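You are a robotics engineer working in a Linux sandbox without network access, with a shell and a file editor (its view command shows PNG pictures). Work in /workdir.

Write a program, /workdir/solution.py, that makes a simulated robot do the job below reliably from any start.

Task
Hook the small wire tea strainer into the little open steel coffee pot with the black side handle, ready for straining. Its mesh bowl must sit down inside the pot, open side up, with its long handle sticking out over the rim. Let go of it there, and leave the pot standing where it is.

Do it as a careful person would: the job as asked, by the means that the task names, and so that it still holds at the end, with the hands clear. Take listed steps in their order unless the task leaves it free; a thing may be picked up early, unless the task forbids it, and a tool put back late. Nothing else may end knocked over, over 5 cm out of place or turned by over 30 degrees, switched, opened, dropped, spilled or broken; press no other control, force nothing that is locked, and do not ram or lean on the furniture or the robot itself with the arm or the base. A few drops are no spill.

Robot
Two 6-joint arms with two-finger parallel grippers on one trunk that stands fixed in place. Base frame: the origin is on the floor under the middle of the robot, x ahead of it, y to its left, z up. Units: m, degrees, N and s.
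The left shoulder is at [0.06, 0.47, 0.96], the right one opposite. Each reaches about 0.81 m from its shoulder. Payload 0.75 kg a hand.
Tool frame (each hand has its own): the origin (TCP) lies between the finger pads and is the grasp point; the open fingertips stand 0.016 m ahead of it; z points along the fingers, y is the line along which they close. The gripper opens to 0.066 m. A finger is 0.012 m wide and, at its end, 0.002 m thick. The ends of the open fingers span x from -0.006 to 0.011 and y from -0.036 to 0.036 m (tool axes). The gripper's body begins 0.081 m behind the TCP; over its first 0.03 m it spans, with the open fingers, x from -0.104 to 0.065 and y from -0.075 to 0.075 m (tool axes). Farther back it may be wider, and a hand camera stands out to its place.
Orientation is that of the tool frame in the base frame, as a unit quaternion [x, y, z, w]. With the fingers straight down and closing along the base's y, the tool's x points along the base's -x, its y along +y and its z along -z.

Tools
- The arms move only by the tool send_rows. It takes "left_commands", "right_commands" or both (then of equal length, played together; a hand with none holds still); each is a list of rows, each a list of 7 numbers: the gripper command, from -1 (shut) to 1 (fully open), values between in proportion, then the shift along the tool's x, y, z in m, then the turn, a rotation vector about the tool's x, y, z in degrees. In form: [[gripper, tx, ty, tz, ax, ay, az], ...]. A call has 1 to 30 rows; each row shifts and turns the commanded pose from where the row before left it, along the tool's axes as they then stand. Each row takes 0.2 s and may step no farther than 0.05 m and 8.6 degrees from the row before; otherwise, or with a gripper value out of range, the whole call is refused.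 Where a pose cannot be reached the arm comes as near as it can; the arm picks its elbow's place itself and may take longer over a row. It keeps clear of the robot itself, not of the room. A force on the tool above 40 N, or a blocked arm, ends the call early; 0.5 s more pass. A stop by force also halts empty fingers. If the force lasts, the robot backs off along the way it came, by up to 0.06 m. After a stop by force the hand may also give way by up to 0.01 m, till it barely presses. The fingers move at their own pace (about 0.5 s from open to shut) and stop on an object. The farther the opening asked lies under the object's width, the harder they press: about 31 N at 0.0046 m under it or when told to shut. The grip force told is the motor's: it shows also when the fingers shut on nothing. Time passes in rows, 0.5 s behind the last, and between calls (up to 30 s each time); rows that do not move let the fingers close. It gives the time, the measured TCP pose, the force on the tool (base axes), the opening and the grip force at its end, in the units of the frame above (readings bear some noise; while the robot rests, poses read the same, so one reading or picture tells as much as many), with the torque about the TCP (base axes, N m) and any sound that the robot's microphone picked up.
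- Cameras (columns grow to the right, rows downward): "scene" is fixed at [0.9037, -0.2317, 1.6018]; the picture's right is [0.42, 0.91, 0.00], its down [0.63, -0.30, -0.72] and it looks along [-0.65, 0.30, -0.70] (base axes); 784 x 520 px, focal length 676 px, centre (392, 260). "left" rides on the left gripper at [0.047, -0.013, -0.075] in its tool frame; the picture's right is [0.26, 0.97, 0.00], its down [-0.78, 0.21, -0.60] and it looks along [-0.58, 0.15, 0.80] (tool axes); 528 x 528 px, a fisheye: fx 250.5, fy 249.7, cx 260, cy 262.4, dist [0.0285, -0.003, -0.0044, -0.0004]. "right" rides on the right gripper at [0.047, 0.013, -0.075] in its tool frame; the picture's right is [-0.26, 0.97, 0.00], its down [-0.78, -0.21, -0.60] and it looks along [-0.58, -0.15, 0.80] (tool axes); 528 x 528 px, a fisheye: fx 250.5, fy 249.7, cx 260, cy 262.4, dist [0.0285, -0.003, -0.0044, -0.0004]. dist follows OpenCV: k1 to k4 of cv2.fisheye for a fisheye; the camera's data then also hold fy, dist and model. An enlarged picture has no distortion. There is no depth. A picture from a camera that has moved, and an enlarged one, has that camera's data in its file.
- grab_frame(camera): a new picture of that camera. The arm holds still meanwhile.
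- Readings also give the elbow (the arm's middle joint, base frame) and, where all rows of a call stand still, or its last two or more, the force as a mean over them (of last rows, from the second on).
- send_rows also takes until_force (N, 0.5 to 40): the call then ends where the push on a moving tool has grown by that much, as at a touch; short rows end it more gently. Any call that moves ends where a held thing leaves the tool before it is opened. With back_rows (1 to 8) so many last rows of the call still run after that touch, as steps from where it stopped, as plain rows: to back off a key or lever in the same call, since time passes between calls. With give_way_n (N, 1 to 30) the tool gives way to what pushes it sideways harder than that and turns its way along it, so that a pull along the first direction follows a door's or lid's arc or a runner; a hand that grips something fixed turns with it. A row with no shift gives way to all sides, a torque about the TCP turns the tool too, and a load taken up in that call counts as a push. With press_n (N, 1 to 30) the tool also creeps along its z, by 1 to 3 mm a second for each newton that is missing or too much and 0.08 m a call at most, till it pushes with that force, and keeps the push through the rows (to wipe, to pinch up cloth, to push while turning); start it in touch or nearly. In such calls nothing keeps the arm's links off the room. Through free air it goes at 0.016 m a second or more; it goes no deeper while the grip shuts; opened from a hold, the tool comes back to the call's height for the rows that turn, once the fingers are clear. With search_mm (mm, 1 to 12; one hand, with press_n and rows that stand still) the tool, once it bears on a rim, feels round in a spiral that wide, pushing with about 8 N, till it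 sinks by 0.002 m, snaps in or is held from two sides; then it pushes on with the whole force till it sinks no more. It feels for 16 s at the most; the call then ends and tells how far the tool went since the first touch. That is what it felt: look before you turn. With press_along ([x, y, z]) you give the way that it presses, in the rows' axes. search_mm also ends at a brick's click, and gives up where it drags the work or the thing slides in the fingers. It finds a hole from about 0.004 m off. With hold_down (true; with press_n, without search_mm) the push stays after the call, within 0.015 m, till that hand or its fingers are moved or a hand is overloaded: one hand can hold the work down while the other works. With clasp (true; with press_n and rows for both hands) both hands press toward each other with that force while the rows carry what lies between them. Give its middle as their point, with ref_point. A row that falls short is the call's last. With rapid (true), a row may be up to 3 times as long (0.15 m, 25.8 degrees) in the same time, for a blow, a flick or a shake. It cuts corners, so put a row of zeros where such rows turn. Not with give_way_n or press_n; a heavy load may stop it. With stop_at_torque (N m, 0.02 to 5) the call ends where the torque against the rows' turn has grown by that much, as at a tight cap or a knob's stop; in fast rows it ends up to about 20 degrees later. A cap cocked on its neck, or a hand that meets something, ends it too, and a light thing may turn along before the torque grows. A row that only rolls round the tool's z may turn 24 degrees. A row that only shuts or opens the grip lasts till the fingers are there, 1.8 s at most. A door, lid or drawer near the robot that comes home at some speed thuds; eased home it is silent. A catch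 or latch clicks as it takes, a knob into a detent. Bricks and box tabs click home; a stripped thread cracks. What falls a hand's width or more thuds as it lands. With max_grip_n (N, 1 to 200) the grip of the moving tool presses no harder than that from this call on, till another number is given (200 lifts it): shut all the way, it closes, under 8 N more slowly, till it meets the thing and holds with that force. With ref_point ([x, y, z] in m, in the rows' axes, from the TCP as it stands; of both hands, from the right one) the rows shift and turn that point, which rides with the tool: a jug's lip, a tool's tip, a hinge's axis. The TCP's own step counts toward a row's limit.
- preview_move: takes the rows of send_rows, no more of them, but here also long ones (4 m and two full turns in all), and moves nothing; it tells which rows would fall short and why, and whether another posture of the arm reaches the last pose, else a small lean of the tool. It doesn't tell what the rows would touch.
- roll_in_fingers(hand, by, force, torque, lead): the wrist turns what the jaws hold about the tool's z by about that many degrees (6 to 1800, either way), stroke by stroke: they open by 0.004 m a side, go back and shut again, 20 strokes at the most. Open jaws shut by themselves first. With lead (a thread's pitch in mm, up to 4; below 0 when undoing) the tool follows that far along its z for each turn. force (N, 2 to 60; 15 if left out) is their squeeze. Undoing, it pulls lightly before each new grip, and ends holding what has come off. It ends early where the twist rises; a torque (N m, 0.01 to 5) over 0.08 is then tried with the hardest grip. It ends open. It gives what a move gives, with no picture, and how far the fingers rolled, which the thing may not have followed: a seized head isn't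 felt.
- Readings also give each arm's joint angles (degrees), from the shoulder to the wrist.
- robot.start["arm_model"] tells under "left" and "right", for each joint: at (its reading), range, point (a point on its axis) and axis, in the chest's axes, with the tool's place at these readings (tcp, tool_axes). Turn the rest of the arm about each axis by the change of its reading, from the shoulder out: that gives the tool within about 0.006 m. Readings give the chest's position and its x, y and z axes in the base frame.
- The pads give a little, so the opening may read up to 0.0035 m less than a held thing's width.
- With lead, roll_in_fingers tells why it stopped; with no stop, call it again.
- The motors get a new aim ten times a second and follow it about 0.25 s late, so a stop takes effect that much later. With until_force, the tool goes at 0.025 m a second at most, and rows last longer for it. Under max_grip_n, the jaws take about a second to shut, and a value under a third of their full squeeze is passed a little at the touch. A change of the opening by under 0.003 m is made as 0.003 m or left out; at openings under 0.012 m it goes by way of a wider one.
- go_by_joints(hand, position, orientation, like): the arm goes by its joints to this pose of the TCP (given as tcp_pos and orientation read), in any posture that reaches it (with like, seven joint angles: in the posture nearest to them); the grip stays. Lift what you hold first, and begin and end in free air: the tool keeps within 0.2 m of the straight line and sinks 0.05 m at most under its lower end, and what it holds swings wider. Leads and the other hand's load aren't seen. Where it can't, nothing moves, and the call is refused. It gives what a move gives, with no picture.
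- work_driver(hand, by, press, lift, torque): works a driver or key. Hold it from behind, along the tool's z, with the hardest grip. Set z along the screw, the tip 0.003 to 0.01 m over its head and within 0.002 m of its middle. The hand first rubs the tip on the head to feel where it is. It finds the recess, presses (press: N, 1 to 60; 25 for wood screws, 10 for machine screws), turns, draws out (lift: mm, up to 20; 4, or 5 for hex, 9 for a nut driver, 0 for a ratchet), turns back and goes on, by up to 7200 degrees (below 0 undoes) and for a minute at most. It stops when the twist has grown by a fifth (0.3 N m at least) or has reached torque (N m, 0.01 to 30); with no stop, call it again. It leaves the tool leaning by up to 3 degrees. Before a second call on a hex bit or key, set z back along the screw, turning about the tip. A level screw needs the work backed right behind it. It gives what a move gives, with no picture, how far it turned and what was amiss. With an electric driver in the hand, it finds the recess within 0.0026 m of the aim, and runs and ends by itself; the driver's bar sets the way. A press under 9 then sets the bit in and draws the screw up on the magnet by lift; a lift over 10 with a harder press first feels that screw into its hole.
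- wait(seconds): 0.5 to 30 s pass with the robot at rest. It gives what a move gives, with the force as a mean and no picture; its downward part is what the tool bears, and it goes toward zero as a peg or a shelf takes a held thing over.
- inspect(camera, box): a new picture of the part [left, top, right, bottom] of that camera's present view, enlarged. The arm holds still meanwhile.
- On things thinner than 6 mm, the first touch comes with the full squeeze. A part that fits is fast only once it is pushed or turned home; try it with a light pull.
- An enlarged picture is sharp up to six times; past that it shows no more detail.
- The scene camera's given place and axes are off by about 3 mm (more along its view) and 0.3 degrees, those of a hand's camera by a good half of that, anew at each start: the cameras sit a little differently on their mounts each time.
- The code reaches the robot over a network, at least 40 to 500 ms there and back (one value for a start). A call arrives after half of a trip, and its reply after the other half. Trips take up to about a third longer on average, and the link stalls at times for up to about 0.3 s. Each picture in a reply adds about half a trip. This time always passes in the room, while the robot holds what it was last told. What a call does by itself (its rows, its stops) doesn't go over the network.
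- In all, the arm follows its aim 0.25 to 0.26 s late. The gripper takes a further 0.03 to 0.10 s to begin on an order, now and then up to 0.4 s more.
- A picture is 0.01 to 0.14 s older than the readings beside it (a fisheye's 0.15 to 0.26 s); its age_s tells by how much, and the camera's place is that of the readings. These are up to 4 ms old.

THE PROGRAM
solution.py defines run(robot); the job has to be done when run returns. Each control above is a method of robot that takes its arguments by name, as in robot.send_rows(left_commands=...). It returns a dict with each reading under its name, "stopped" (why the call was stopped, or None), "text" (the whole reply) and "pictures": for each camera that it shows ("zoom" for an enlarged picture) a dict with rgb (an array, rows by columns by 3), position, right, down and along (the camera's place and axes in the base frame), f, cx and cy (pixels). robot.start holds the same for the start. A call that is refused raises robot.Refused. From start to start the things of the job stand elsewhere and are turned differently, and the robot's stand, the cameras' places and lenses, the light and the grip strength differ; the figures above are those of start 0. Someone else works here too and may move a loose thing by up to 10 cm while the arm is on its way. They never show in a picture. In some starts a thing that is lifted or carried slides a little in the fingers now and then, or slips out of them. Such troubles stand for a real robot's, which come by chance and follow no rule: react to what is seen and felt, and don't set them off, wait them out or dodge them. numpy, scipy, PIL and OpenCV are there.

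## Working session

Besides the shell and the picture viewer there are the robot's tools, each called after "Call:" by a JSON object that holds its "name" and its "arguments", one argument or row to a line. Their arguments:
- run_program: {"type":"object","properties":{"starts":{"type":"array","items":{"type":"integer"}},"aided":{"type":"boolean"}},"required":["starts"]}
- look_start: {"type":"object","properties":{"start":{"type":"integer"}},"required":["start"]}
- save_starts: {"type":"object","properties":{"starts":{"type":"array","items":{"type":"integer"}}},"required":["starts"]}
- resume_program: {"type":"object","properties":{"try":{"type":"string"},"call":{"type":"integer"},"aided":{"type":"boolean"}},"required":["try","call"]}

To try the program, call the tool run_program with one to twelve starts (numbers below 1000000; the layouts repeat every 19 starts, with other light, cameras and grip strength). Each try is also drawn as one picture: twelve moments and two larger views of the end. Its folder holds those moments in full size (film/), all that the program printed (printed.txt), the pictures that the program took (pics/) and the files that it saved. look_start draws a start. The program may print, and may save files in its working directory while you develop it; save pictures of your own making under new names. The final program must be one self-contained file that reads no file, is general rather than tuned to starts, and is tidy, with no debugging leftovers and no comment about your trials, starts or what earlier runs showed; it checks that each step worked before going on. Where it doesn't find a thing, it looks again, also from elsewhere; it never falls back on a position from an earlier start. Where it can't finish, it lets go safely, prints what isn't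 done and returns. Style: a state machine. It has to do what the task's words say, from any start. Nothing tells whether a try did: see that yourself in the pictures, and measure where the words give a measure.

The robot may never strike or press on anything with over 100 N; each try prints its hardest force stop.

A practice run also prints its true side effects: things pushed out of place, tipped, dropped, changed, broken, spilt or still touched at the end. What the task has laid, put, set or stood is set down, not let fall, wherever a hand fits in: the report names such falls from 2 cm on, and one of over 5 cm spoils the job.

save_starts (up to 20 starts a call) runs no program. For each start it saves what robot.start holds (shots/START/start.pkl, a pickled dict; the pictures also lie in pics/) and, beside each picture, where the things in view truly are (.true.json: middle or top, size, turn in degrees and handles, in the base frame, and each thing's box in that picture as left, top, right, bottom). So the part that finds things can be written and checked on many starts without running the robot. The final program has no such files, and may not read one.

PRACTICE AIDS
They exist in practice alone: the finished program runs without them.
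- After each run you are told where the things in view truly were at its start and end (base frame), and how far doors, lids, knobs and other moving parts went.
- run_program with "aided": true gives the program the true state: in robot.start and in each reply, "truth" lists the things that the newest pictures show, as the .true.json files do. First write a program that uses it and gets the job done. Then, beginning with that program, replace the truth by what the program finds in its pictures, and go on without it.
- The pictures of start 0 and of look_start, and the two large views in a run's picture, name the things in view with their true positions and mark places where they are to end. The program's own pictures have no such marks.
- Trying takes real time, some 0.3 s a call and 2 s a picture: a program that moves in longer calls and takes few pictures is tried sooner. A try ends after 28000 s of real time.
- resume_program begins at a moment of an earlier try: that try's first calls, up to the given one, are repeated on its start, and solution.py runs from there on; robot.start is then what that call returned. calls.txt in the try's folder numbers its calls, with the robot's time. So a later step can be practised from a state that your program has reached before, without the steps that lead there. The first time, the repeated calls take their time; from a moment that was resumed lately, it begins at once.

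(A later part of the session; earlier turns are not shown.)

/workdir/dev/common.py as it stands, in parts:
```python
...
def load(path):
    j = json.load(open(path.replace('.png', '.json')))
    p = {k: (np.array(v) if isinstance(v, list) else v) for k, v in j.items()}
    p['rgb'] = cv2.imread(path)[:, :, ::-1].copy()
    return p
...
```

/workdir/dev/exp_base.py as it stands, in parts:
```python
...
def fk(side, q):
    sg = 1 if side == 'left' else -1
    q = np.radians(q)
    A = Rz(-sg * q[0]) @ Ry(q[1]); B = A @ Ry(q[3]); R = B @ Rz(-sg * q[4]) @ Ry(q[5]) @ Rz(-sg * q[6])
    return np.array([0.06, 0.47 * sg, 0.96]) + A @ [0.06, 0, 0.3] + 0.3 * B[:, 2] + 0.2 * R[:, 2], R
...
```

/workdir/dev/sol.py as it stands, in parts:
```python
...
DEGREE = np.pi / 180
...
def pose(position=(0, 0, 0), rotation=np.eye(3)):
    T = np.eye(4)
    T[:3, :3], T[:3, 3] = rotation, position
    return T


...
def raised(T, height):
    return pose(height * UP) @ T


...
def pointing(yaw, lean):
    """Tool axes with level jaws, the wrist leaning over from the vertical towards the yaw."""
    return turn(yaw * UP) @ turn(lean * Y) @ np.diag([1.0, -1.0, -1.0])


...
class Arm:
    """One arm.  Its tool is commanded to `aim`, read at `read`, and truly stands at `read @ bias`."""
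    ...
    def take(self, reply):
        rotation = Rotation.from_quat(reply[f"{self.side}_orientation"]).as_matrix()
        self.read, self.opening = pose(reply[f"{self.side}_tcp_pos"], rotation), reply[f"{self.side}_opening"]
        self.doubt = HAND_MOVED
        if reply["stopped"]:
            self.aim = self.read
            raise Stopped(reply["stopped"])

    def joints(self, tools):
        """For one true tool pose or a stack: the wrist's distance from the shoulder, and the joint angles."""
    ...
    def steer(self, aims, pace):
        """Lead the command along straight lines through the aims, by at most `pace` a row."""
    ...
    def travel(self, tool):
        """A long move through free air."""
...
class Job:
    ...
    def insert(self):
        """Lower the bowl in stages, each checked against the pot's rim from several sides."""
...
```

```bash
cd /workdir/runs; cut -c1-230 008_start0/log.txt
```

```text
PARK call 0 t=0 open None | true S ([0.515, 0.118, 0.906], 155.0, 0) P ([0.483, -0.086, 0.931], 0)
   left t=2.5 at [ 362.  350. 1143.] miss [ 2.3 -0.4 -7.2] [ 0.1  1.4 -0.3] lag [-2.3  0.4  7.2] span 0.346 open 0.0659
   right t=5.1 at [ 362. -349. 1143.] miss [ 2.4  1.1 -7. ] [-0.1  1.5  0.2] lag [-2.4 -1.1  7. ] span 0.346 open 0.0659
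SURVEY call 2 t=5.1 open None | true S ([0.515, 0.118, 0.906], 155.0, 0) P ([0.483, -0.086, 0.931], 0)
      #5 scene pot      q 0.62 ring 0.62 hdl 0.74 n 112 2.7px/mm d [ 0.6 -0.1  0.2] [ 0.1  0.3 86.7]
      #8 scene strainer q 0.51 ring 0.51 hdl 0.71 n 196 1.8px/mm d [-0.1 -0.1  0.1] [  0.    0.  155.3]
      #9 scene pot      q 0.62 ring 0.63 hdl 0.53 n 112 4.1px/mm d [ 2.5 -0.8  3.8] [ 0.5  1.3 -0.1]
      #10 scene strainer q 0.62 ring 0.57 hdl 0.72 n 196 2.5px/mm d [ 1.8 -1.6  3.3] [0.1 0.2 0. ]
      #11 left  pot      q 0.32 ring 0.37 hdl 0.07 n 112 1.5px/mm d [13.5 16.4  6.1] [-0.1 -1.7 -1. ]
      #12 left  strainer q 0.45 ring 0.47 hdl 0.42 n 174 1.4px/mm d [10.1 13.8  7.4] [-0.8 -0.8  1.4]
      #13 right pot      q 0.52 ring 0.54 hdl 0.40 n 112 1.3px/mm d [  3.1  -0.2 -30.3] [-2.  -1.9  2.1]
      #14 right strainer q 0.30 ring 0.30 hdl 0.29 n 151 1.1px/mm d [  3.6  -0.7 -39.2] [-2.6 -1.   1.2]
    fused S [569.1  89.7 931.1] yaw 155.3 tilt 0.1 mid [513. 115. 907.] P [ 479.8 -120.5  944.7] yaw 86.2 tilt 0.4 foot [ 89.3 210.1 -62.6] | true S ([0.515, 0.118, 0.906], 155.0, 0) P ([0.483, -0.086, 0.931], 0)
       bias left [ 1. -7. -2.] [-0.1  1.4 -1.5] right [-2. -5. 20.] [ 2.6  1.2 -1.3]
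CHOOSE call 14 t=5.1 open None | true S ([0.515, 0.118, 0.906], 155.0, 0) P ([0.483, -0.086, 0.931], 0)
  plan left [110.   0.  -1.] z [-0.59  0.   -0.81] spot None
APPROACH call 14 t=5.1 open 0.0659 | true S ([0.515, 0.118, 0.906], 155.0, 0) P ([0.483, -0.086, 0.931], 0)
   left t=15.5 at [ 467.  140. 1021.] miss [-2.6  4.4 -9.3] [0.7 1.3 0.4] lag [ 2.5 -4.3  9.1] span 0.468 open 0.0659
      #16 scene pot      q 0.61 ring 0.63 hdl 0.53 n 112 4.1px/mm d [ 2.  -0.6  3.2] [0.7 1.3 0.2]
      #17 scene strainer q 0.60 ring 0.55 hdl 0.68 n 196 2.5px/mm d [ 2.3 -2.2  4.2] [ 0.3  0.2 -0.1]
    fused S [569.3  89.5 931.1] yaw 155.2 tilt 0.1 mid [513. 115. 907.] P [ 479.8 -120.6  944.7] yaw 86.4 tilt 0.4 foot [ 89.5 210.  -62.6] | true S ([0.515, 0.118, 0.906], 155.0, 0) P ([0.483, -0.086, 0.931], 0)
       bias left [ 3. -5. -5.] [-1.2  1.4 -0.8] right [-2. -5. 20.] [ 2.6  1.2 -1.3]
ALIGN call 17 t=15.5 open 0.0659 | true S ([0.515, 0.118, 0.906], 155.0, 0) P ([0.483, -0.086, 0.931], 0)
   left t=19.3 at [468. 138. 969.] miss [-1.5  2.3 -6.4] [0.2 0.5 0.2] lag [ 1.5 -2.3  1.4] span 0.444 open 0.0659
      #19 left  strainer q 0.56 ring 0.54 hdl 0.60 n 167 2.5px/mm d [ -0.9 -10.5  -0.2] [-2.2  0.  -1.1]
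   left t=23.3 at [470. 133. 952.] miss [ 0.2 -2.8 -0.3] [ 0.2  0.4 -0. ] lag [1.3 0.6 1.7] span 0.441 open 0.0659
      #22 left  strainer q 0.49 ring 0.48 hdl 0.51 n 158 3.9px/mm d [-0.5  0.3 -0. ] [-0.7  0.1 -0.2]
   left t=27.2 at [469. 136. 930.] miss [-0.9  0.7 -0.1] [0.3 0.4 0.1] lag [ 2.2 -0.1  1.8] span 0.428 open 0.0659
      #25 left  strainer q 0.35 ring 0.35 hdl 0.35 n 161 4.3px/mm d [-1.2  0.4  0.5] [-0.1 -0.9 -0.3]
GRIP call 25 t=27.2 open 0.0659 | true S ([0.515, 0.118, 0.906], 155.0, 0) P ([0.483, -0.086, 0.931], 0)
LIFT call 26 t=29.9 open 0.0189 | true S ([0.516, 0.12, 0.906], 154.0, 0) P ([0.483, -0.086, 0.931], 0)
      #28 scene strainer q 0.59 ring 0.55 hdl 0.67 n 184 2.6px/mm d [ 2.9 -2.8  9.1] [-1.3 -1.7 -1.1]
      #29 right strainer q 0.33 ring 0.33 hdl 0.34 n 160 1.0px/mm d [ 2.4 -7.3  4.5] [-1.8 -2.3 -4.8]
      #30 left  strainer q 0.43 ring 0.45 hdl 0.40 n 105 3.3px/mm d [ 3.9 -0.7  4. ] [-1.1 -0.8 -0.4]
    fused S [568.5  89.8 950.5] yaw 153.0 tilt 0.5 mid [514. 118. 926.] P [ 479.8 -120.6  944.7] yaw 86.4 tilt 0.4 foot [ 88.9 210.8 -43.2] | true S ([0.513, 0.121, 0.924], 154.0, 1) P ([0.483, -0.086, 0.931], 0)
       bias left [ 4.  1. -0.] [ 1.6  1.  -0.9] right [ 5. -6. 21.] [ 2.9  1.1 -0.1]
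CARRY call 30 t=31.4 open 0.0189 | true S ([0.513, 0.121, 0.924], 154.0, 1) P ([0.483, -0.086, 0.931], 0)
INSERT call 31 t=39.0 open 0.0189 | true S ([0.438, -0.073, 1.041], 137.0, 2) P ([0.483, -0.086, 0.931], 0)
      #32 scene pot      q 0.84 ring 0.82 hdl 0.90 n  89 2.0px/mm d [ 1.4 -0.3  2. ] [1.  1.3 0.1]
      #32 scene strainer q 0.66 ring 0.73 hdl 0.49 n 177 2.2px/mm d [3.4 0.2 3.4] [ 0.6  2.6 -0. ]
      #33 right pot      q 0.67 ring 0.68 hdl 0.61 n 112 0.5px/mm d [3.4 2.6 1.4] [ 0.5 -1.6  1.6]
      #33 right strainer q 0.55 ring 0.54 hdl 0.58 n 148 0.6px/mm d [ 0.3 -2.1  5.2] [-0.5  0.8  1. ]
      #34 left  pot      q 0.50 ring 0.54 hdl 0.23 n 112 2.0px/mm d [-0.4 -2.2 -1.1] [-1.3 -1.1 -1.6]
      #34 left  strainer q 0.48 ring 0.50 hdl 0.45 n 105 2.5px/mm d [-0.4 -1.2 -0.4] [ 0.5  0.4 -0. ]
    fused S [ 484.8 -120.  1068.4] yaw 137.0 tilt 2.7 mid [ 439.  -78. 1047.] P [ 479.9 -120.6  944.7] yaw 86.3 tilt 0.4 foot [ 2.8  1.4 74.7] | true S ([0.438, -0.074, 1.042], 137.0, 2) P ([0.483, -0.086, 0.931], 0)
       bias left [6. 1. 4.] [ 2.3  1.8 -0.5] right [ 4. -4. 21.] [ 2.6  2.2 -0.8]
   left t=45.1 at [399. -45. 983.] miss [  1.4  -1.8 -28.3] [2.8 1.5 0.1] lag [ 0.9  1.5 30. ] span 0.541 open 0.0189
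      #37 scene pot      q 0.61 ring 0.57 hdl 0.76 n  80 2.5px/mm d [ 1.8 -0.6  1.8] [ 0.6 -0.3  0.3]
      #37 scene strainer q 0.64 ring 0.67 hdl 0.56 n 166 2.6px/mm d [ 2.2 -0.4  3.8] [ 0.2 -1.  -0. ]
      #38 right pot      q 0.47 ring 0.49 hdl 0.25 n  92 1.1px/mm d [-0.5 -1.4  0.2] [-1.3  0.6  1.1]
      #38 right strainer q 0.63 ring 0.62 hdl 0.64 n 115 1.1px/mm d [-1.8 -1.2 -1.2] [ 0.1 -0.6 -0.5]
      #39 left  pot      q 0.53 ring 0.53 hdl 0.00 n  19 2.3px/mm d [ 0.7 -0.6  1.8] [-0.   0.7 -0. ]
      #39 left  strainer q 0.44 ring 0.41 hdl 0.47 n  96 2.4px/mm d [-1.4  0.6 -0.6] [0.6 0.5 0.1]
    fused S [ 480.3 -121.9  978.2] yaw 136.3 tilt 2.8 mid [436. -78. 956.] P [ 480.3 -120.7  944.7] yaw 86.9 tilt 0.4 foot [ -0.7   1.2 -15.4] | true S ([0.435, -0.074, 0.953], 137.0, 3) P ([0.483, -0.086, 0.931], 0)
       bias left [7. 1. 2.] [ 2.1  0.8 -0.7] right [ 4. -3. 21.] [ 2.7  2.1 -0.8]
   left t=50.8 at [397. -44. 985.] miss [ -2.    0.2 -13.8] [ 2.7  1.4 -0.2] lag [ 2.9  1.2 28.7] span 0.540 open 0.0189
      #42 scene pot      q 0.52 ring 0.60 hdl 0.21 n  82 2.4px/mm d [-25.7   5.8   4.8] [ 1.8 -1.4  1.5]
      #42 scene strainer q 0.65 ring 0.67 hdl 0.58 n 178 2.6px/mm d [ 2.7 -0.7  4.5] [ 0.  -0.3  0.2]
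      #43 right pot      q 0.67 ring 0.72 hdl 0.16 n  69 1.0px/mm d [ 1.7  1.5 -1.7] [-1.9  0.  -4.1]
      #43 right strainer q 0.56 ring 0.52 hdl 0.65 n 134 1.1px/mm d [-1.1 -2.   1. ] [-0.   0.5 -0.1]
      #44 left  pot      q 0.44 ring 0.44 hdl 0.00 n  17 2.3px/mm d [4.6 4.6 4.6] [-0.  -5.2  4.1]
      #44 left  strainer q 0.44 ring 0.39 hdl 0.49 n 100 2.4px/mm d [ 0.1  0.3 -0.3] [0.5 0.1 0.1]
    fused S [ 474.7 -119.2  980. ] yaw 136.4 tilt 3.1 mid [429. -76. 959.] P [ 469.2 -117.3  945.2] yaw 86.1 tilt 0.4 foot [  4.    0.2 -14.2] | true S ([0.433, -0.073, 0.957], 137.0, 3) P ([0.483, -0.086, 0.931], 0)
       bias left [ 3.  2. -0.] [ 1.9  1.  -0.6] right [ 3. -3. 21.] [ 2.8  2.5 -0.4]
   left t=56.4 at [390. -40. 995.] miss [ 2.3 -0.1 -4.3] [2.  1.3 0.2] lag [ 0.6  1.3 19.3] span 0.538 open 0.0189
      #47 scene pot      q 0.60 ring 0.59 hdl 0.68 n 105 2.4px/mm d [ 8.7 -3.2 -4.6] [-1.8  0.8  2.3]
      #47 scene strainer q 0.65 ring 0.69 hdl 0.55 n 180 2.6px/mm d [ 5.8 -1.8  6.9] [-0.3 -0.  -0.1]
      #48 right pot      q 0.66 ring 0.71 hdl 0.00 n  65 1.1px/mm d [ 4.1 -3.6  1.6] [ 0.7  1.7 -8.2]
      #48 right strainer q 0.63 ring 0.65 hdl 0.60 n 144 1.2px/mm d [-4.3 -3.5  4.7] [-1.   0.5 -0.3]
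      #49 left  pot      q 0.52 ring 0.52 hdl 0.00 n  14 2.3px/mm d [3.4 3.5 2.2] [ 4.5  3.4 -4. ]
      #49 left  strainer q 0.54 ring 0.57 hdl 0.51 n 104 2.4px/mm d [ 0.2 -0.4  0.4] [ 0.2 -1.3 -0.2]
    fused S [ 474.3 -118.1  995.7] yaw 136.2 tilt 1.6 mid [429. -75. 973.] P [ 479.8 -120.9  945. ] yaw 84.1 tilt 0.5 foot [-6.6  3.6  1.7] | true S ([0.43, -0.071, 0.969], 137.0, 1) P ([0.483, -0.086, 0.931], 0)
       bias left [6. 2. 2.] [ 1.   1.9 -0.7] right [ 5. -3. 20.] [ 2.7  2.3 -0.7]
   left t=61.9 at [ 395.  -42. 1007.] miss [-2.   1.5  8. ] [ 0.9  0.3 -0. ] lag [ 2.6 -0.2  7. ] span 0.542 open 0.0189
      #52 scene pot      q 0.66 ring 0.65 hdl 0.73 n 107 2.3px/mm d [0.3 0.3 2.3] [2.9 4.8 1.2]
      #52 scene strainer q 0.65 ring 0.71 hdl 0.53 n 178 2.5px/mm d [ 3.2 -0.5  4.9] [ 0.4 -0.2  0.1]
      #53 right pot      q 0.62 ring 0.62 hdl 0.00 n  64 1.0px/mm d [ 1.6  2.3 -2.7] [-0.8  0.1  0. ]
      #53 right strainer q 0.61 ring 0.63 hdl 0.56 n 144 1.2px/mm d [-2.5 -3.4  1. ] [-0.7  0.2 -0.9]
      #54 left  pot      q 0.60 ring 0.60 hdl 0.00 n  21 2.2px/mm d [ 1.1 -8.4 14.9] [-3.6 -0.1 -8.1]
      #54 left  strainer q 0.54 ring 0.56 hdl 0.52 n 105 2.5px/mm d [-0.6  0.7 -0.8] [-0.6  0.4  0. ]
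    fused S [ 477. -119. 1008.] yaw 136.0 tilt 0.6 mid [433. -76. 984.] P [ 479.  -120.4  945. ] yaw 84.6 tilt 0.6 foot [-2.4  1.8 14. ] | true S ([0.433, -0.073, 0.98], 137.0, 1) P ([0.483, -0.086, 0.931], 0)
       bias left [6. 2. 2.] [ 1.3  1.6 -1. ] right [ 5. -3. 20.] [ 2.8  2.3 -0.6]
   left t=65.0 at [ 396.  -42. 1000.] miss [-0.6  0.8  1.2] [0.8 0.7 0.2] lag [ 3.1 -1.   5.7] span 0.541 open 0.0189
      #56 scene pot      q 0.64 ring 0.63 hdl 0.75 n 105 2.4px/mm d [ 2.3 -0.6  1.2] [-0.   0.1  2.3]
      #56 scene strainer q 0.65 ring 0.69 hdl 0.57 n 178 2.5px/mm d [ 3.5 -0.9  3.8] [0.3 0.  0.4]
      #57 right pot      q 0.64 ring 0.65 hdl 0.00 n  63 1.1px/mm d [ 0.8  4.8 -2.8] [-0.   0.7 -3.6]
      #57 right strainer q 0.62 ring 0.64 hdl 0.57 n 143 1.2px/mm d [-2.5 -3.2  0.8] [-0.3  0.6  0. ]
      #58 left  pot      q 0.50 ring 0.50 hdl 0.00 n  17 2.2px/mm d [ 0.9 -3.6  7.2] [ 0.1  3.6 -4.1]
      #58 left  strainer q 0.53 ring 0.58 hdl 0.48 n 104 2.4px/mm d [ 0.3 -0.2 -1. ] [ 0.2 -0.1  0. ]
    fused S [ 479.5 -119.9 1000.6] yaw 136.7 tilt 1.1 mid [434. -78. 977.] P [ 479.8 -120.3  944.9] yaw 84.1 tilt 0.6 foot [-1.1  0.8  6.7] | true S ([0.434, -0.073, 0.973], 137.0, 1) P ([0.483, -0.086, 0.931], 0)
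       bias left [6. 2. 3.] [ 1.2  1.9 -0.9] right [ 5. -3. 21.] [ 2.7  2.1 -0.8]
   left t=68.6 at [398. -44. 974.] miss [ 0.1 -1.5  2.4] [ 0.7  0.4 -0.1] lag [3.1 0.4 3.3] span 0.532 open 0.0189
      #60 scene pot      q 0.62 ring 0.57 hdl 0.82 n  80 2.5px/mm d [ 1.5 -0.8  2.6] [1.  1.5 2.2]
      #60 scene strainer q 0.62 ring 0.67 hdl 0.53 n 164 2.6px/mm d [ 2.8 -0.1  3.7] [ 0.7 -1.   0.2]
      #61 right pot      q 0.44 ring 0.47 hdl 0.24 n  91 1.1px/mm d [-0.7 -1.9  2.1] [0.2 0.1 3.7]
      #61 right strainer q 0.64 ring 0.65 hdl 0.62 n 115 1.1px/mm d [-0.4 -0.3 -1.2] [ 0.7 -0.9 -0.4]
      #62 left  pot      q 0.53 ring 0.54 hdl 0.00 n  42 2.2px/mm d [ 6.8 -6.3 25.5] [ 6.  -1.7 -4. ]
      #62 left  strainer q 0.52 ring 0.59 hdl 0.47 n  88 2.4px/mm d [-0.4  0.1 -1.7] [ 0.4 -0.1 -0.2]
    fused S [ 477.7 -120.3  970.3] yaw 136.4 tilt 0.6 mid [433. -78. 946.] P [ 479.2 -121.   945.3] yaw 84.8 tilt 0.6 foot [ -1.9   1.1 -24. ] | true S ([0.435, -0.074, 0.946], 137.0, 2) P ([0.483, -0.086, 0.931], 0)
       bias left [ 2.  4. -6.] [-0.2  3.4 -0.3] right [ 5. -3. 20.] [ 2.6  2.3 -0.7]
   left t=72.1 at [394. -43. 943.] miss [-0.8 -0.3 -0.5] [0.6 0.3 0. ] lag [3.8 0.8 3.9] span 0.526 open 0.0189
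      #64 scene pot      q 0.67 ring 0.65 hdl 0.75 n 112 2.6px/mm d [ 1.8 -0.5  2.8] [-0.6  3.2  2.4]
      #64 scene strainer q 0.59 ring 0.63 hdl 0.52 n 161 2.6px/mm d [ 3.6 -1.3  6.5] [ 0.7 -1.1  0.2]
      #65 right pot      q 0.60 ring 0.65 hdl 0.33 n 112 1.1px/mm d [ 5.1  7.8 -2.4] [-0.8  1.2  4.5]
      #65 right strainer q 0.56 ring 0.54 hdl 0.59 n 133 1.1px/mm d [-1.  -3.1  1.6] [ 0.4 -0.4 -0.9]
      #66 left  pot      q 0.52 ring 0.63 hdl 0.05 n  44 2.3px/mm d [ -9.6 -13.7  -1.2] [8.3 5.5 0.3]
      #66 left  strainer q 0.47 ring 0.43 hdl 0.51 n  98 2.3px/mm d [-0.8  1.9 -7.4] [-0.6  0.9  0.3]
    fused S [ 478.7 -119.3  944.9] yaw 136.4 tilt 0.9 mid [435. -77. 920.] P [ 477.6 -122.4  945.7] yaw 86.8 tilt 0.8 foot [  1.9   2.9 -49.8] | true S ([0.435, -0.075, 0.924], 137.0, 2) P ([0.483, -0.086, 0.931], 0)
       bias left [  6.   7. -11.] [-1.8 -0.1 -0.1] right [ 4. -3. 19.] [ 2.4  2.4 -0.6]
RELEASE call 66 t=72.1 open 0.0189 | true S ([0.435, -0.075, 0.924], 137.0, 2) P ([0.483, -0.086, 0.931], 0)
RETREAT call 67 t=76.3 open 0.0659 | true S ([0.434, -0.075, 0.923], 137.0, 6) P ([0.483, -0.086, 0.931], 0)
PARK call 68 t=79.5 open 0.0659 | true S ([0.434, -0.075, 0.923], 137.0, 6) P ([0.483, -0.086, 0.931], 0)
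   left t=81.9 at [ 363.  350. 1143.] miss [ 3.1 -0.4 -6.5] [ 0.6  1.5 -0.6] lag [-3.4  0.4  6.3] span 0.354 open 0.0659
SURVEY call 69 t=81.9 open None | true S ([0.434, -0.075, 0.923], 137.0, 6) P ([0.483, -0.086, 0.931], 0)
      #70 scene pot      q 0.49 ring 0.49 hdl 0.50 n 112 4.5px/mm d [ 1.1  3.1 -3.9] [ 0.7 -0.5 -0.4]
      #71 scene strainer q 0.56 ring 0.52 hdl 0.64 n 170 2.8px/mm d [ 6.9 -3.8  7.7] [3.9 5.  0.9]
      #72 scene pot      q 0.67 ring 0.68 hdl 0.62 n 112 2.6px/mm d [ 1.8  0.3 -1.5] [-4.1  1.2  2.5]
      #72 scene strainer q 0.58 ring 0.55 hdl 0.62 n 174 2.6px/mm d [ 5.7 -3.4  5.8] [3.3 4.9 1.1]
      #73 left  pot      q 0.54 ring 0.64 hdl -0.07 n 112 1.2px/mm d [-39.7 -45.9  55.5] [13.6 -1.7  2.2]
      #73 left  strainer q 0.28 ring 0.19 hdl 0.39 n 169 1.3px/mm d [15.3 14.5 11.1] [1.4 5.6 0.3]
      #74 right pot      q 0.63 ring 0.66 hdl 0.50 n 102 1.1px/mm d [-1.1  4.1 -7.5] [-1.1  3.7  0. ]
      #74 right strainer q 0.60 ring 0.54 hdl 0.66 n 150 1.1px/mm d [-2.5 -2.9 -4.4] [ 3.1  5.7 -0.3]
    fused S [ 480.6 -121.9  944.4] yaw 136.7 tilt 5.0 mid [434. -79. 925.] P [ 479.3 -122.1  945.2] yaw 89.1 tilt 1.0 foot [ -2.1   2.8 -49.7] | true S ([0.434, -0.075, 0.923], 137.0, 6) P ([0.483, -0.086, 0.931], 0)
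       bias left [ 11.  23. -27.] [2.7 1.2 4.5] right [ 5. -3. 20.] [ 2.6  1.8 -0.7]
FINISH call 74 t=81.9 open None | true S ([0.434, -0.075, 0.923], 137.0, 6) P ([0.483, -0.086, 0.931], 0)
END 74 81.9 | true S ([0.434, -0.075, 0.923], 137.0, 6) P ([0.483, -0.086, 0.931], 0)
```

```bash
cd /workdir/dev; cat > exp3.py <<'E'
from sol import *
from exp_base import fk
import pickle
def run(robot):
    out = []
    for side, cases in (('right', [((0.55, -0.09, 1.03), -142), ((0.45, -0.25, 1.0), -150), ((0.33, -0.3, 1.0), -150)]), ('left', [((0.6, 0.4, 1.05), 172)])):
        a = Arm(robot, side)
        for p, yaw in cases:
            T = pose(p, pointing(yaw * DEGREE, 36 * DEGREE))
            a.travel(raised(T, 0.03))
            q0 = a.joints(T)[1]
            def rec(tag): out.append((side, p, tag, a.joints(a.aim)[1], a.joints(a.read)[1]))
            rec('travel')
            def go(d, tag, pace=0.015):
                q = q0 + d * np.array([1, 1, 0, 1, 1, 1, 1]); P, R = fk(side, q)
                a.steer([pose(P, R)], pace); rec(tag)
            def wait(s): a.take(robot.wait(seconds=s)); rec(f'wait{s}')
            go(-4, 'up'); wait(2); wait(4)
            for d in (-3, -2, -1, -0.5, 0, 0.5, 1.0): go(d, f'{d}')
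            wait(2); wait(4)
            for d in (1.2, 1.4, 1, 0.5, 0, -0.5, -1, -1.5, -2, -2.5, -3, -3.2, -3.4): go(d, f'{d}')
            wait(2); go(1, 'fast', 0.03); wait(2); go(-4, 'fast', 0.03); go(1, 'slow', 0.005); wait(2)
        a.travel(a.watch_pose)
    pickle.dump(out, open('id.pkl', 'wb'))
E
cat > ../solution.py <<'E'
import sys
sys.path.insert(0, '/workdir/dev')
from exp3 import run
E
```

```text
(no output)
```

Call:
{"name": "run_program", "arguments": {
  "starts": [1,20],
  "aided": true
}}

```text
start 1: the program ran to its end; ended at 202 s after 130 calls; force stops 0; side effects: none; picture: runs/009_start1/film.png
truly, at the start (base frame, m): tea strainer middle [0.44, 0.303, 0.906], turned 95.0 degrees; coffee pot top [0.437, 0.039, 0.884], turned -2.0 degrees; little coffee pot middle [0.468, 0.038, 0.931], turned -2.0 degrees
truly, at the end (base frame, m): tea strainer middle [0.44, 0.303, 0.906], turned 95.0 degrees; coffee pot top [0.437, 0.039, 0.884], turned -2.0 degrees; little coffee pot middle [0.468, 0.038, 0.931], turned -2.0 degrees; nutcracker lever middle [0.74, 0.234, 1.054], turned to -49.9 degrees (shut -50.0, open 18.0); orange half middle [0.711, -0.342, 0.912], turned -90.0 degrees; walnut middle [0.711, 0.477, 0.904], turned -90.0 degrees
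truly, parts that move: nutcracker lever turns from -50 (shut) to 18 (open) degrees: -49.9 at the start, -49.9 to -49.9 on the way, -49.9 at the end; coffee mill crank turns from 0 (shut) to 360 (open) degrees: -0 at the start, -0 to -0 on the way, -0 at the end; coffee mill drawer slides from 0 (shut) to 75 (open) mm: -0 at the start, -0 to -0 on the way, -0 at the end; cutlery drawer slides from 0 (shut) to 350 (open) mm: 0 at the start, 0 to 0 on the way, 0 at the end

start 20: the program ran to its end; ended at 208 s after 130 calls; force stops 0; side effects: none; picture: runs/009_start20/film.png
truly, at the start (base frame, m): tea strainer middle [0.44, 0.303, 0.906], turned 95.0 degrees; coffee pot top [0.437, 0.039, 0.884], turned -2.0 degrees; little coffee pot middle [0.468, 0.038, 0.931], turned -2.0 degrees
truly, at the end (base frame, m): tea strainer middle [0.44, 0.303, 0.906], turned 95.0 degrees; coffee pot top [0.437, 0.039, 0.884], turned -2.0 degrees; little coffee pot middle [0.468, 0.038, 0.931], turned -2.0 degrees; nutcracker lever middle [0.74, 0.234, 1.054], turned to -49.9 degrees (shut -50.0, open 18.0); orange half middle [0.711, -0.342, 0.912], turned -90.0 degrees; walnut middle [0.711, 0.477, 0.904], turned -90.0 degrees
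truly, parts that move: nutcracker lever turns from -50 (shut) to 18 (open) degrees: -49.9 at the start, -49.9 to -49.9 on the way, -49.9 at the end; coffee mill crank turns from 0 (shut) to 360 (open) degrees: -0 at the start, -0 to -0 on the way, -0 at the end; coffee mill drawer slides from 0 (shut) to 75 (open) mm: -0 at the start, -0 to -0 on the way, -0 at the end; cutlery drawer slides from 0 (shut) to 350 (open) mm: 0 at the start, 0 to 0 on the way, 0 at the end
```

```bash
cd /workdir/runs; python3 - <<'E'
import pickle, numpy as np
np.set_printoptions(suppress=True, linewidth=200, precision=2, formatter={'float':lambda x:f'{x:5.2f}'})
A=pickle.load(open('009_start1/id.pkl','rb')); B=pickle.load(open('009_start20/id.pkl','rb'))
k=[0,1,3,4,5,6]
n=len(A)//4
print('cmd - actual; case 0 (long) | case 1 (mid) | case 0 start 20')
print(A[0][3][k],A[n][3][k],A[2*n][3][k],A[3*n][3][k])
for i in range(n):
    print(f'{A[i][2]:7s}',(A[i][3]-A[i][4])[k],(A[n+i][3]-A[n+i][4])[k],(B[i][3]-B[i][4])[k])
print()
for i in (0,1,3,10,12,25,26,27,29,30):
    print(f'{A[i][2]:7s}',(A[2*n+i][3]-A[2*n+i][4])[k],(A[3*n+i][3]-A[3*n+i][4])[k],(B[3*n+i][3]-B[3*n+i][4])[k])
E
```

```text
cmd - actual; case 0 (long) | case 1 (mid) | case 0 start 20
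[37.75 30.63 52.81  0.17 60.55 -0.29] [29.22 -4.00 107.82  0.71 40.19 -1.17] [33.48 -28.87 130.39 -3.02 42.58  5.04] [ 7.22 13.21 76.12  0.56 54.67 -0.96]
travel  [ 0.08 -0.29 -0.86  0.13 -0.57 -0.09] [-0.13 -2.08  0.44 -0.08 -0.86 -0.07] [ 0.15 -0.25 -0.99 -0.03 -0.45  0.01]
up      [-0.23 -2.61 -0.23 -0.09 -0.49 -0.27] [-0.20 -1.78 -0.06 -0.13 -0.58 -0.17] [-0.20 -2.72 -0.05 -0.07 -0.54 -0.35]
wait2   [-0.15 -2.42 -0.56 -0.28 -0.08  0.01] [-0.18 -1.59 -0.24  0.15 -0.25 -0.31] [-0.17 -2.58 -0.16 -0.01 -0.46 -0.46]
wait4   [-0.12 -2.22 -0.69 -0.22 -0.03 -0.09] [-0.14 -1.47 -0.43  0.12 -0.03 -0.22] [-0.13 -2.50 -0.08 -0.01 -0.51 -0.42]
-3      [ 0.24 -1.26 -0.34 -0.19  0.25  0.26] [-0.09 -0.47 -0.18  0.77  0.12 -0.66] [ 0.20 -1.46 -0.36  0.13  0.12  0.19]
-2      [ 0.22 -0.23 -0.32 -0.11  0.34  0.40] [-0.13 -0.13  0.07  1.28  0.12 -1.03] [ 0.15 -0.48 -0.39  0.24  0.46  0.06]
-1      [ 0.07 -0.38  0.14  0.38 -0.00 -0.26] [ 0.09 -0.17  0.05  0.48 -0.27 -0.25] [ 0.21 -0.05 -0.53  0.22  0.45  0.19]
-0.5    [ 0.24 -0.47  0.09 -0.02 -0.21  0.37] [-0.05 -0.05  0.02  0.91 -0.09 -0.85] [ 0.18 -0.11 -0.31  0.26  0.31  0.03]
0       [ 0.14 -0.47  0.26  0.35  0.03  0.04] [ 0.22  0.01  0.06  0.12 -0.03 -0.12] [ 0.19 -0.05 -0.71  0.39  0.70 -0.03]
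0.5     [ 0.19 -0.41  0.20  0.28 -0.05 -0.15] [-0.07 -0.05  0.03  0.73  0.09 -0.72] [ 0.21 -0.26 -0.29  0.04  0.34  0.22]
1.0     [ 0.20 -0.23 -0.34  0.07  0.37  0.21] [ 0.09  0.09 -0.28  0.47  0.34 -0.30] [-0.01 -0.31 -0.10  0.20  0.11 -0.16]
wait2   [ 0.04 -0.35 -0.53  0.26  0.16 -0.05] [-0.07 -0.13 -0.24  0.54 -0.19 -0.57] [ 0.01 -0.41 -0.14 -0.06  0.05  0.02]
wait4   [-0.01 -0.48 -0.33  0.25 -0.01 -0.10] [-0.04 -0.22 -0.26  0.41 -0.20 -0.34] [ 0.03 -0.43 -0.33 -0.16  0.04  0.08]
1.2     [ 0.11 -0.40 -0.10  0.29  0.08  0.03] [ 0.14 -0.00 -0.24  0.09  0.02 -0.08] [ 0.06 -0.49 -0.33  0.20  0.06 -0.03]
1.4     [ 0.07 -0.29 -0.25  0.46  0.19 -0.14] [-0.02 -0.27 -0.03  0.72 -0.20 -0.73] [ 0.11 -0.42 -0.04  0.24 -0.00  0.04]
1       [-0.17 -0.73 -0.79 -0.20 -0.01 -0.18] [-0.24 -0.66 -0.35  0.06 -0.70 -0.15] [-0.16 -0.82 -0.32 -0.04 -0.33 -0.23]
0.5     [-0.12 -1.23 -0.79 -0.30 -0.39 -0.08] [-0.11 -1.16 -0.80 -0.53 -0.39  0.23] [-0.21 -1.38 -0.66 -0.15 -0.43 -0.10]
0       [-0.20 -1.79 -1.14 -0.24 -0.03  0.00] [-0.12 -1.69 -0.53 -0.26 -0.51  0.19] [-0.13 -1.85 -0.79 -0.37 -0.19  0.12]
-0.5    [-0.20 -2.32 -0.77 -0.22 -0.12 -0.05] [-0.06 -1.93 -0.69 -0.53 -0.50  0.20] [-0.18 -2.35 -0.46 -0.01 -0.46 -0.37]
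-1      [-0.13 -2.50 -1.14 -0.37  0.08  0.16] [-0.17 -1.85 -0.80 -0.23 -0.47 -0.08] [-0.18 -2.70 -0.77 -0.20 -0.24 -0.09]
-1.5    [-0.24 -2.50 -1.31 -0.02  0.10 -0.45] [-0.29 -1.90 -0.92  0.10 -0.24 -0.46] [ 0.01 -2.60 -1.06 -0.55 -0.24  0.32]
-2      [-0.13 -2.59 -1.39 -0.31  0.20 -0.14] [-0.05 -1.84 -0.90 -0.52 -0.33  0.25] [-0.28 -2.63 -0.83  0.08 -0.41 -0.14]
-2.5    [-0.20 -2.76 -0.80 -0.15 -0.21  0.06] [-0.01 -1.90 -0.87 -0.49 -0.23  0.24] [-0.19 -2.72 -0.74 -0.02 -0.37 -0.01]
-3      [-0.33 -2.69 -0.76  0.37 -0.27 -0.34] [-0.20 -1.94 -0.83  0.06 -0.31 -0.23] [-0.08 -2.56 -1.00 -0.40 -0.38  0.28]
-3.2    [-0.18 -2.69 -0.60  0.01 -0.43 -0.05] [-0.24 -2.05 -0.69  0.09 -0.49 -0.24] [-0.23 -2.46 -0.94  0.22 -0.21 -0.13]
-3.4    [-0.13 -2.53 -0.71 -0.20 -0.23  0.13] [-0.15 -2.12 -0.54 -0.02 -0.59 -0.02] [-0.18 -2.56 -0.73  0.03 -0.19 -0.11]
wait2   [-0.09 -2.38 -0.82 -0.22 -0.12  0.22] [ 0.06 -2.04 -0.38 -0.58 -0.53  0.48] [-0.11 -2.59 -0.37 -0.14 -0.39  0.03]
fast    [ 0.21 -0.31 -0.01  0.23  0.09  0.05] [ 0.42 -0.15  0.23 -0.17 -0.03  0.66] [ 0.22 -0.25 -0.18  0.10  0.33  0.21]
wait2   [ 0.19 -0.36 -0.18  0.16  0.07  0.01] [ 0.26 -0.29  0.08 -0.16 -0.09  0.47] [ 0.12 -0.32 -0.43  0.17  0.28  0.06]
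fast    [-0.20 -2.64 -0.79  0.09 -0.59 -0.27] [-0.16 -1.90 -0.75 -0.09 -0.54 -0.28] [-0.18 -2.54 -1.10 -0.11 -0.31 -0.32]
slow    [-0.05 -0.46 -0.08  0.62 -0.27 -0.42] [ 0.11 -0.03 -0.05  0.42  0.11 -0.29] [ 0.12 -0.22 -0.14  0.41 -0.03 -0.25]
wait2   [-0.10 -0.58  0.02  0.60 -0.36 -0.46] [-0.01 -0.17 -0.04  0.48  0.03 -0.56] [ 0.09 -0.24 -0.30  0.39  0.05 -0.28]

travel  [ 0.24 -1.53  0.45 -0.23 -0.21  0.23] [-0.22 -0.23  0.16  0.26 -0.58 -0.49] [-0.14 -0.24  0.32 -0.07 -0.81  0.07]
up      [-0.29 -1.00 -0.16 -0.29 -0.40 -0.18] [-0.15 -2.50  0.14 -0.05 -0.64 -0.18] [-0.27 -2.39  0.06  0.12 -0.56 -0.49]
wait4   [-0.21 -0.84 -0.29  0.11 -0.33 -0.44] [-0.02 -2.24 -0.16 -0.03 -0.22 -0.06] [-0.13 -2.19 -0.07 -0.01 -0.52 -0.30]
1.0     [-0.04  0.31 -0.23  0.61  0.39 -0.56] [ 0.09 -0.15 -0.03  0.27  0.25  0.31] [ 0.03 -0.06 -0.12  0.50  0.37 -0.33]
wait4   [-0.01  0.12 -0.41  0.40  0.18 -0.31] [ 0.10 -0.23 -0.37  0.09  0.31  0.38] [-0.02 -0.23 -0.32  0.34  0.14 -0.33]
-3.4    [-0.16 -1.13 -1.03  0.40 -0.22 -0.59] [-0.18 -2.56 -0.60 -0.08 -0.68 -0.06] [-0.27 -2.57 -0.59  0.00 -0.69 -0.19]
wait2   [-0.17 -1.10 -0.87  0.51 -0.20 -0.66] [-0.15 -2.44 -0.52 -0.12 -0.62 -0.00] [-0.21 -2.48 -0.56 -0.06 -0.45 -0.10]
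fast    [-0.04  0.16  0.16  0.35 -0.07 -0.15] [ 0.07 -0.12  0.07  0.29  0.11  0.26] [ 0.10 -0.29  0.23  0.26  0.11 -0.05]
fast    [-0.09 -1.27 -0.61 -0.36 -0.75  0.31] [-0.21 -2.37 -0.73 -0.01 -0.41 -0.17] [-0.11 -2.58 -0.43 -0.32 -0.75  0.17]
slow    [ 0.25  0.30 -0.24 -0.13  0.32 -0.18] [ 0.09 -0.10 -0.11  0.16  0.14  0.22] [ 0.18 -0.20  0.09 -0.14  0.06  0.31]
```

```bash
cd /workdir/dev; python3 - <<'E'
import pickle, numpy as np
from exp_base import fk
np.set_printoptions(suppress=True, linewidth=200, formatter={'float':lambda x:f'{x:5.2f}'})
k=[0,1,3,4,5,6]
for f in ('009_start1','009_start20'):
  A=pickle.load(open(f'../runs/{f}/id.pkl','rb')); n=len(A)//4
  for c in range(4):
    D=A[c*n:(c+1)*n]; side=D[0][0]
    P,R=fk(side,D[8][3]); w=P-0.2*R[:,2]; r=np.hypot(w[0]-.06,abs(w[1])-.47 if w[1]*(1 if side=='left' else -1)>0 else -abs(w[1])-.47)
    for name,idx in (('low',[6,7,8,9,10,13,14,27,30]),('high',[19,20,21,22,23,24,25,29])):
        E=np.array([D[i][3]-D[i][4] for i in idx]); m=E.mean(0)
        res=[]
        for i in idx:
            def foot(q):
                P,R=fk(side,q); return P+R@np.array([-0.06,0,0.104])
            res.append(foot(D[i][3]-m)-foot(D[i][4]))
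        print(f,c,f'r {r:.2f}',name,m[k],'sd',E.std(0)[k],'foot sd mm',np.std(res,0)*1e3)
E
```

```text
009_start1 0 r 0.50 low [ 0.13 -0.38 -0.01  0.30  0.02 -0.03] sd [ 0.09  0.08  0.19  0.18  0.18  0.23] foot sd mm [ 0.75  0.32  1.35]
009_start1 0 r 0.50 high [-0.19 -2.61 -0.94 -0.07 -0.17 -0.11] sd [ 0.06  0.09  0.28  0.22  0.26  0.21] foot sd mm [ 0.30  0.53  1.50]
009_start1 1 r 0.33 low [ 0.10 -0.07 -0.02  0.42 -0.01 -0.30] sd [ 0.14  0.10  0.15  0.33  0.17  0.43] foot sd mm [ 0.76  0.33  1.33]
009_start1 1 r 0.33 high [-0.16 -1.94 -0.79 -0.14 -0.40 -0.10] sd [ 0.09  0.09  0.12  0.24  0.13  0.24] foot sd mm [ 0.36  0.25  0.35]
009_start1 2 r 0.20 low [ 0.17  0.24 -0.12  0.11  0.21 -0.08] sd [ 0.18  0.08  0.13  0.40  0.14  0.38] foot sd mm [ 0.47  0.54  0.47]
009_start1 2 r 0.20 high [-0.12 -1.20 -0.84 -0.26 -0.39  0.20] sd [ 0.15  0.06  0.12  0.46  0.19  0.51] foot sd mm [ 0.42  0.75  0.32]
009_start1 3 r 0.43 low [ 0.12 -0.21  0.09  0.22  0.01  0.21] sd [ 0.09  0.07  0.17  0.18  0.13  0.24] foot sd mm [ 0.64  0.44  1.26]
009_start1 3 r 0.43 high [-0.20 -2.50 -0.63 -0.02 -0.57 -0.08] sd [ 0.07  0.07  0.12  0.24  0.16  0.22] foot sd mm [ 0.30  0.51  0.75]
009_start20 0 r 0.50 low [ 0.14 -0.24 -0.29  0.23  0.25  0.03] sd [ 0.08  0.15  0.20  0.11  0.23  0.16] foot sd mm [ 0.73  0.76  1.66]
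009_start20 0 r 0.50 high [-0.16 -2.60 -0.90 -0.12 -0.29 -0.03] sd [ 0.08  0.08  0.14  0.24  0.08  0.20] foot sd mm [ 0.48  0.41  1.34]
009_start20 1 r 0.33 low [ 0.18 -0.12  0.01  0.17  0.13  0.08] sd [ 0.10  0.07  0.13  0.27  0.13  0.38] foot sd mm [ 0.49  0.37  0.61]
009_start20 1 r 0.33 high [-0.13 -1.93 -0.67 -0.27 -0.52  0.15] sd [ 0.10  0.09  0.15  0.26  0.20  0.31] foot sd mm [ 0.44  0.72  1.07]
009_start20 2 r 0.20 low [ 0.28  0.23 -0.08 -0.02  0.12  0.26] sd [ 0.09  0.09  0.11  0.19  0.13  0.25] foot sd mm [ 0.54  0.43  0.69]
009_start20 2 r 0.20 high [-0.20 -1.27 -0.83 -0.28 -0.41  0.15] sd [ 0.15  0.06  0.10  0.34  0.22  0.35] foot sd mm [ 0.55  0.19  0.48]
009_start20 3 r 0.43 low [ 0.12 -0.17 -0.02  0.19  0.11  0.01] sd [ 0.08  0.10  0.16  0.26  0.18  0.24] foot sd mm [ 0.70  0.53  1.50]
009_start20 3 r 0.43 high [-0.19 -2.46 -0.75 -0.12 -0.49 -0.04] sd [ 0.10  0.09  0.20  0.28  0.22  0.24] foot sd mm [ 0.32  0.39  0.90]
```

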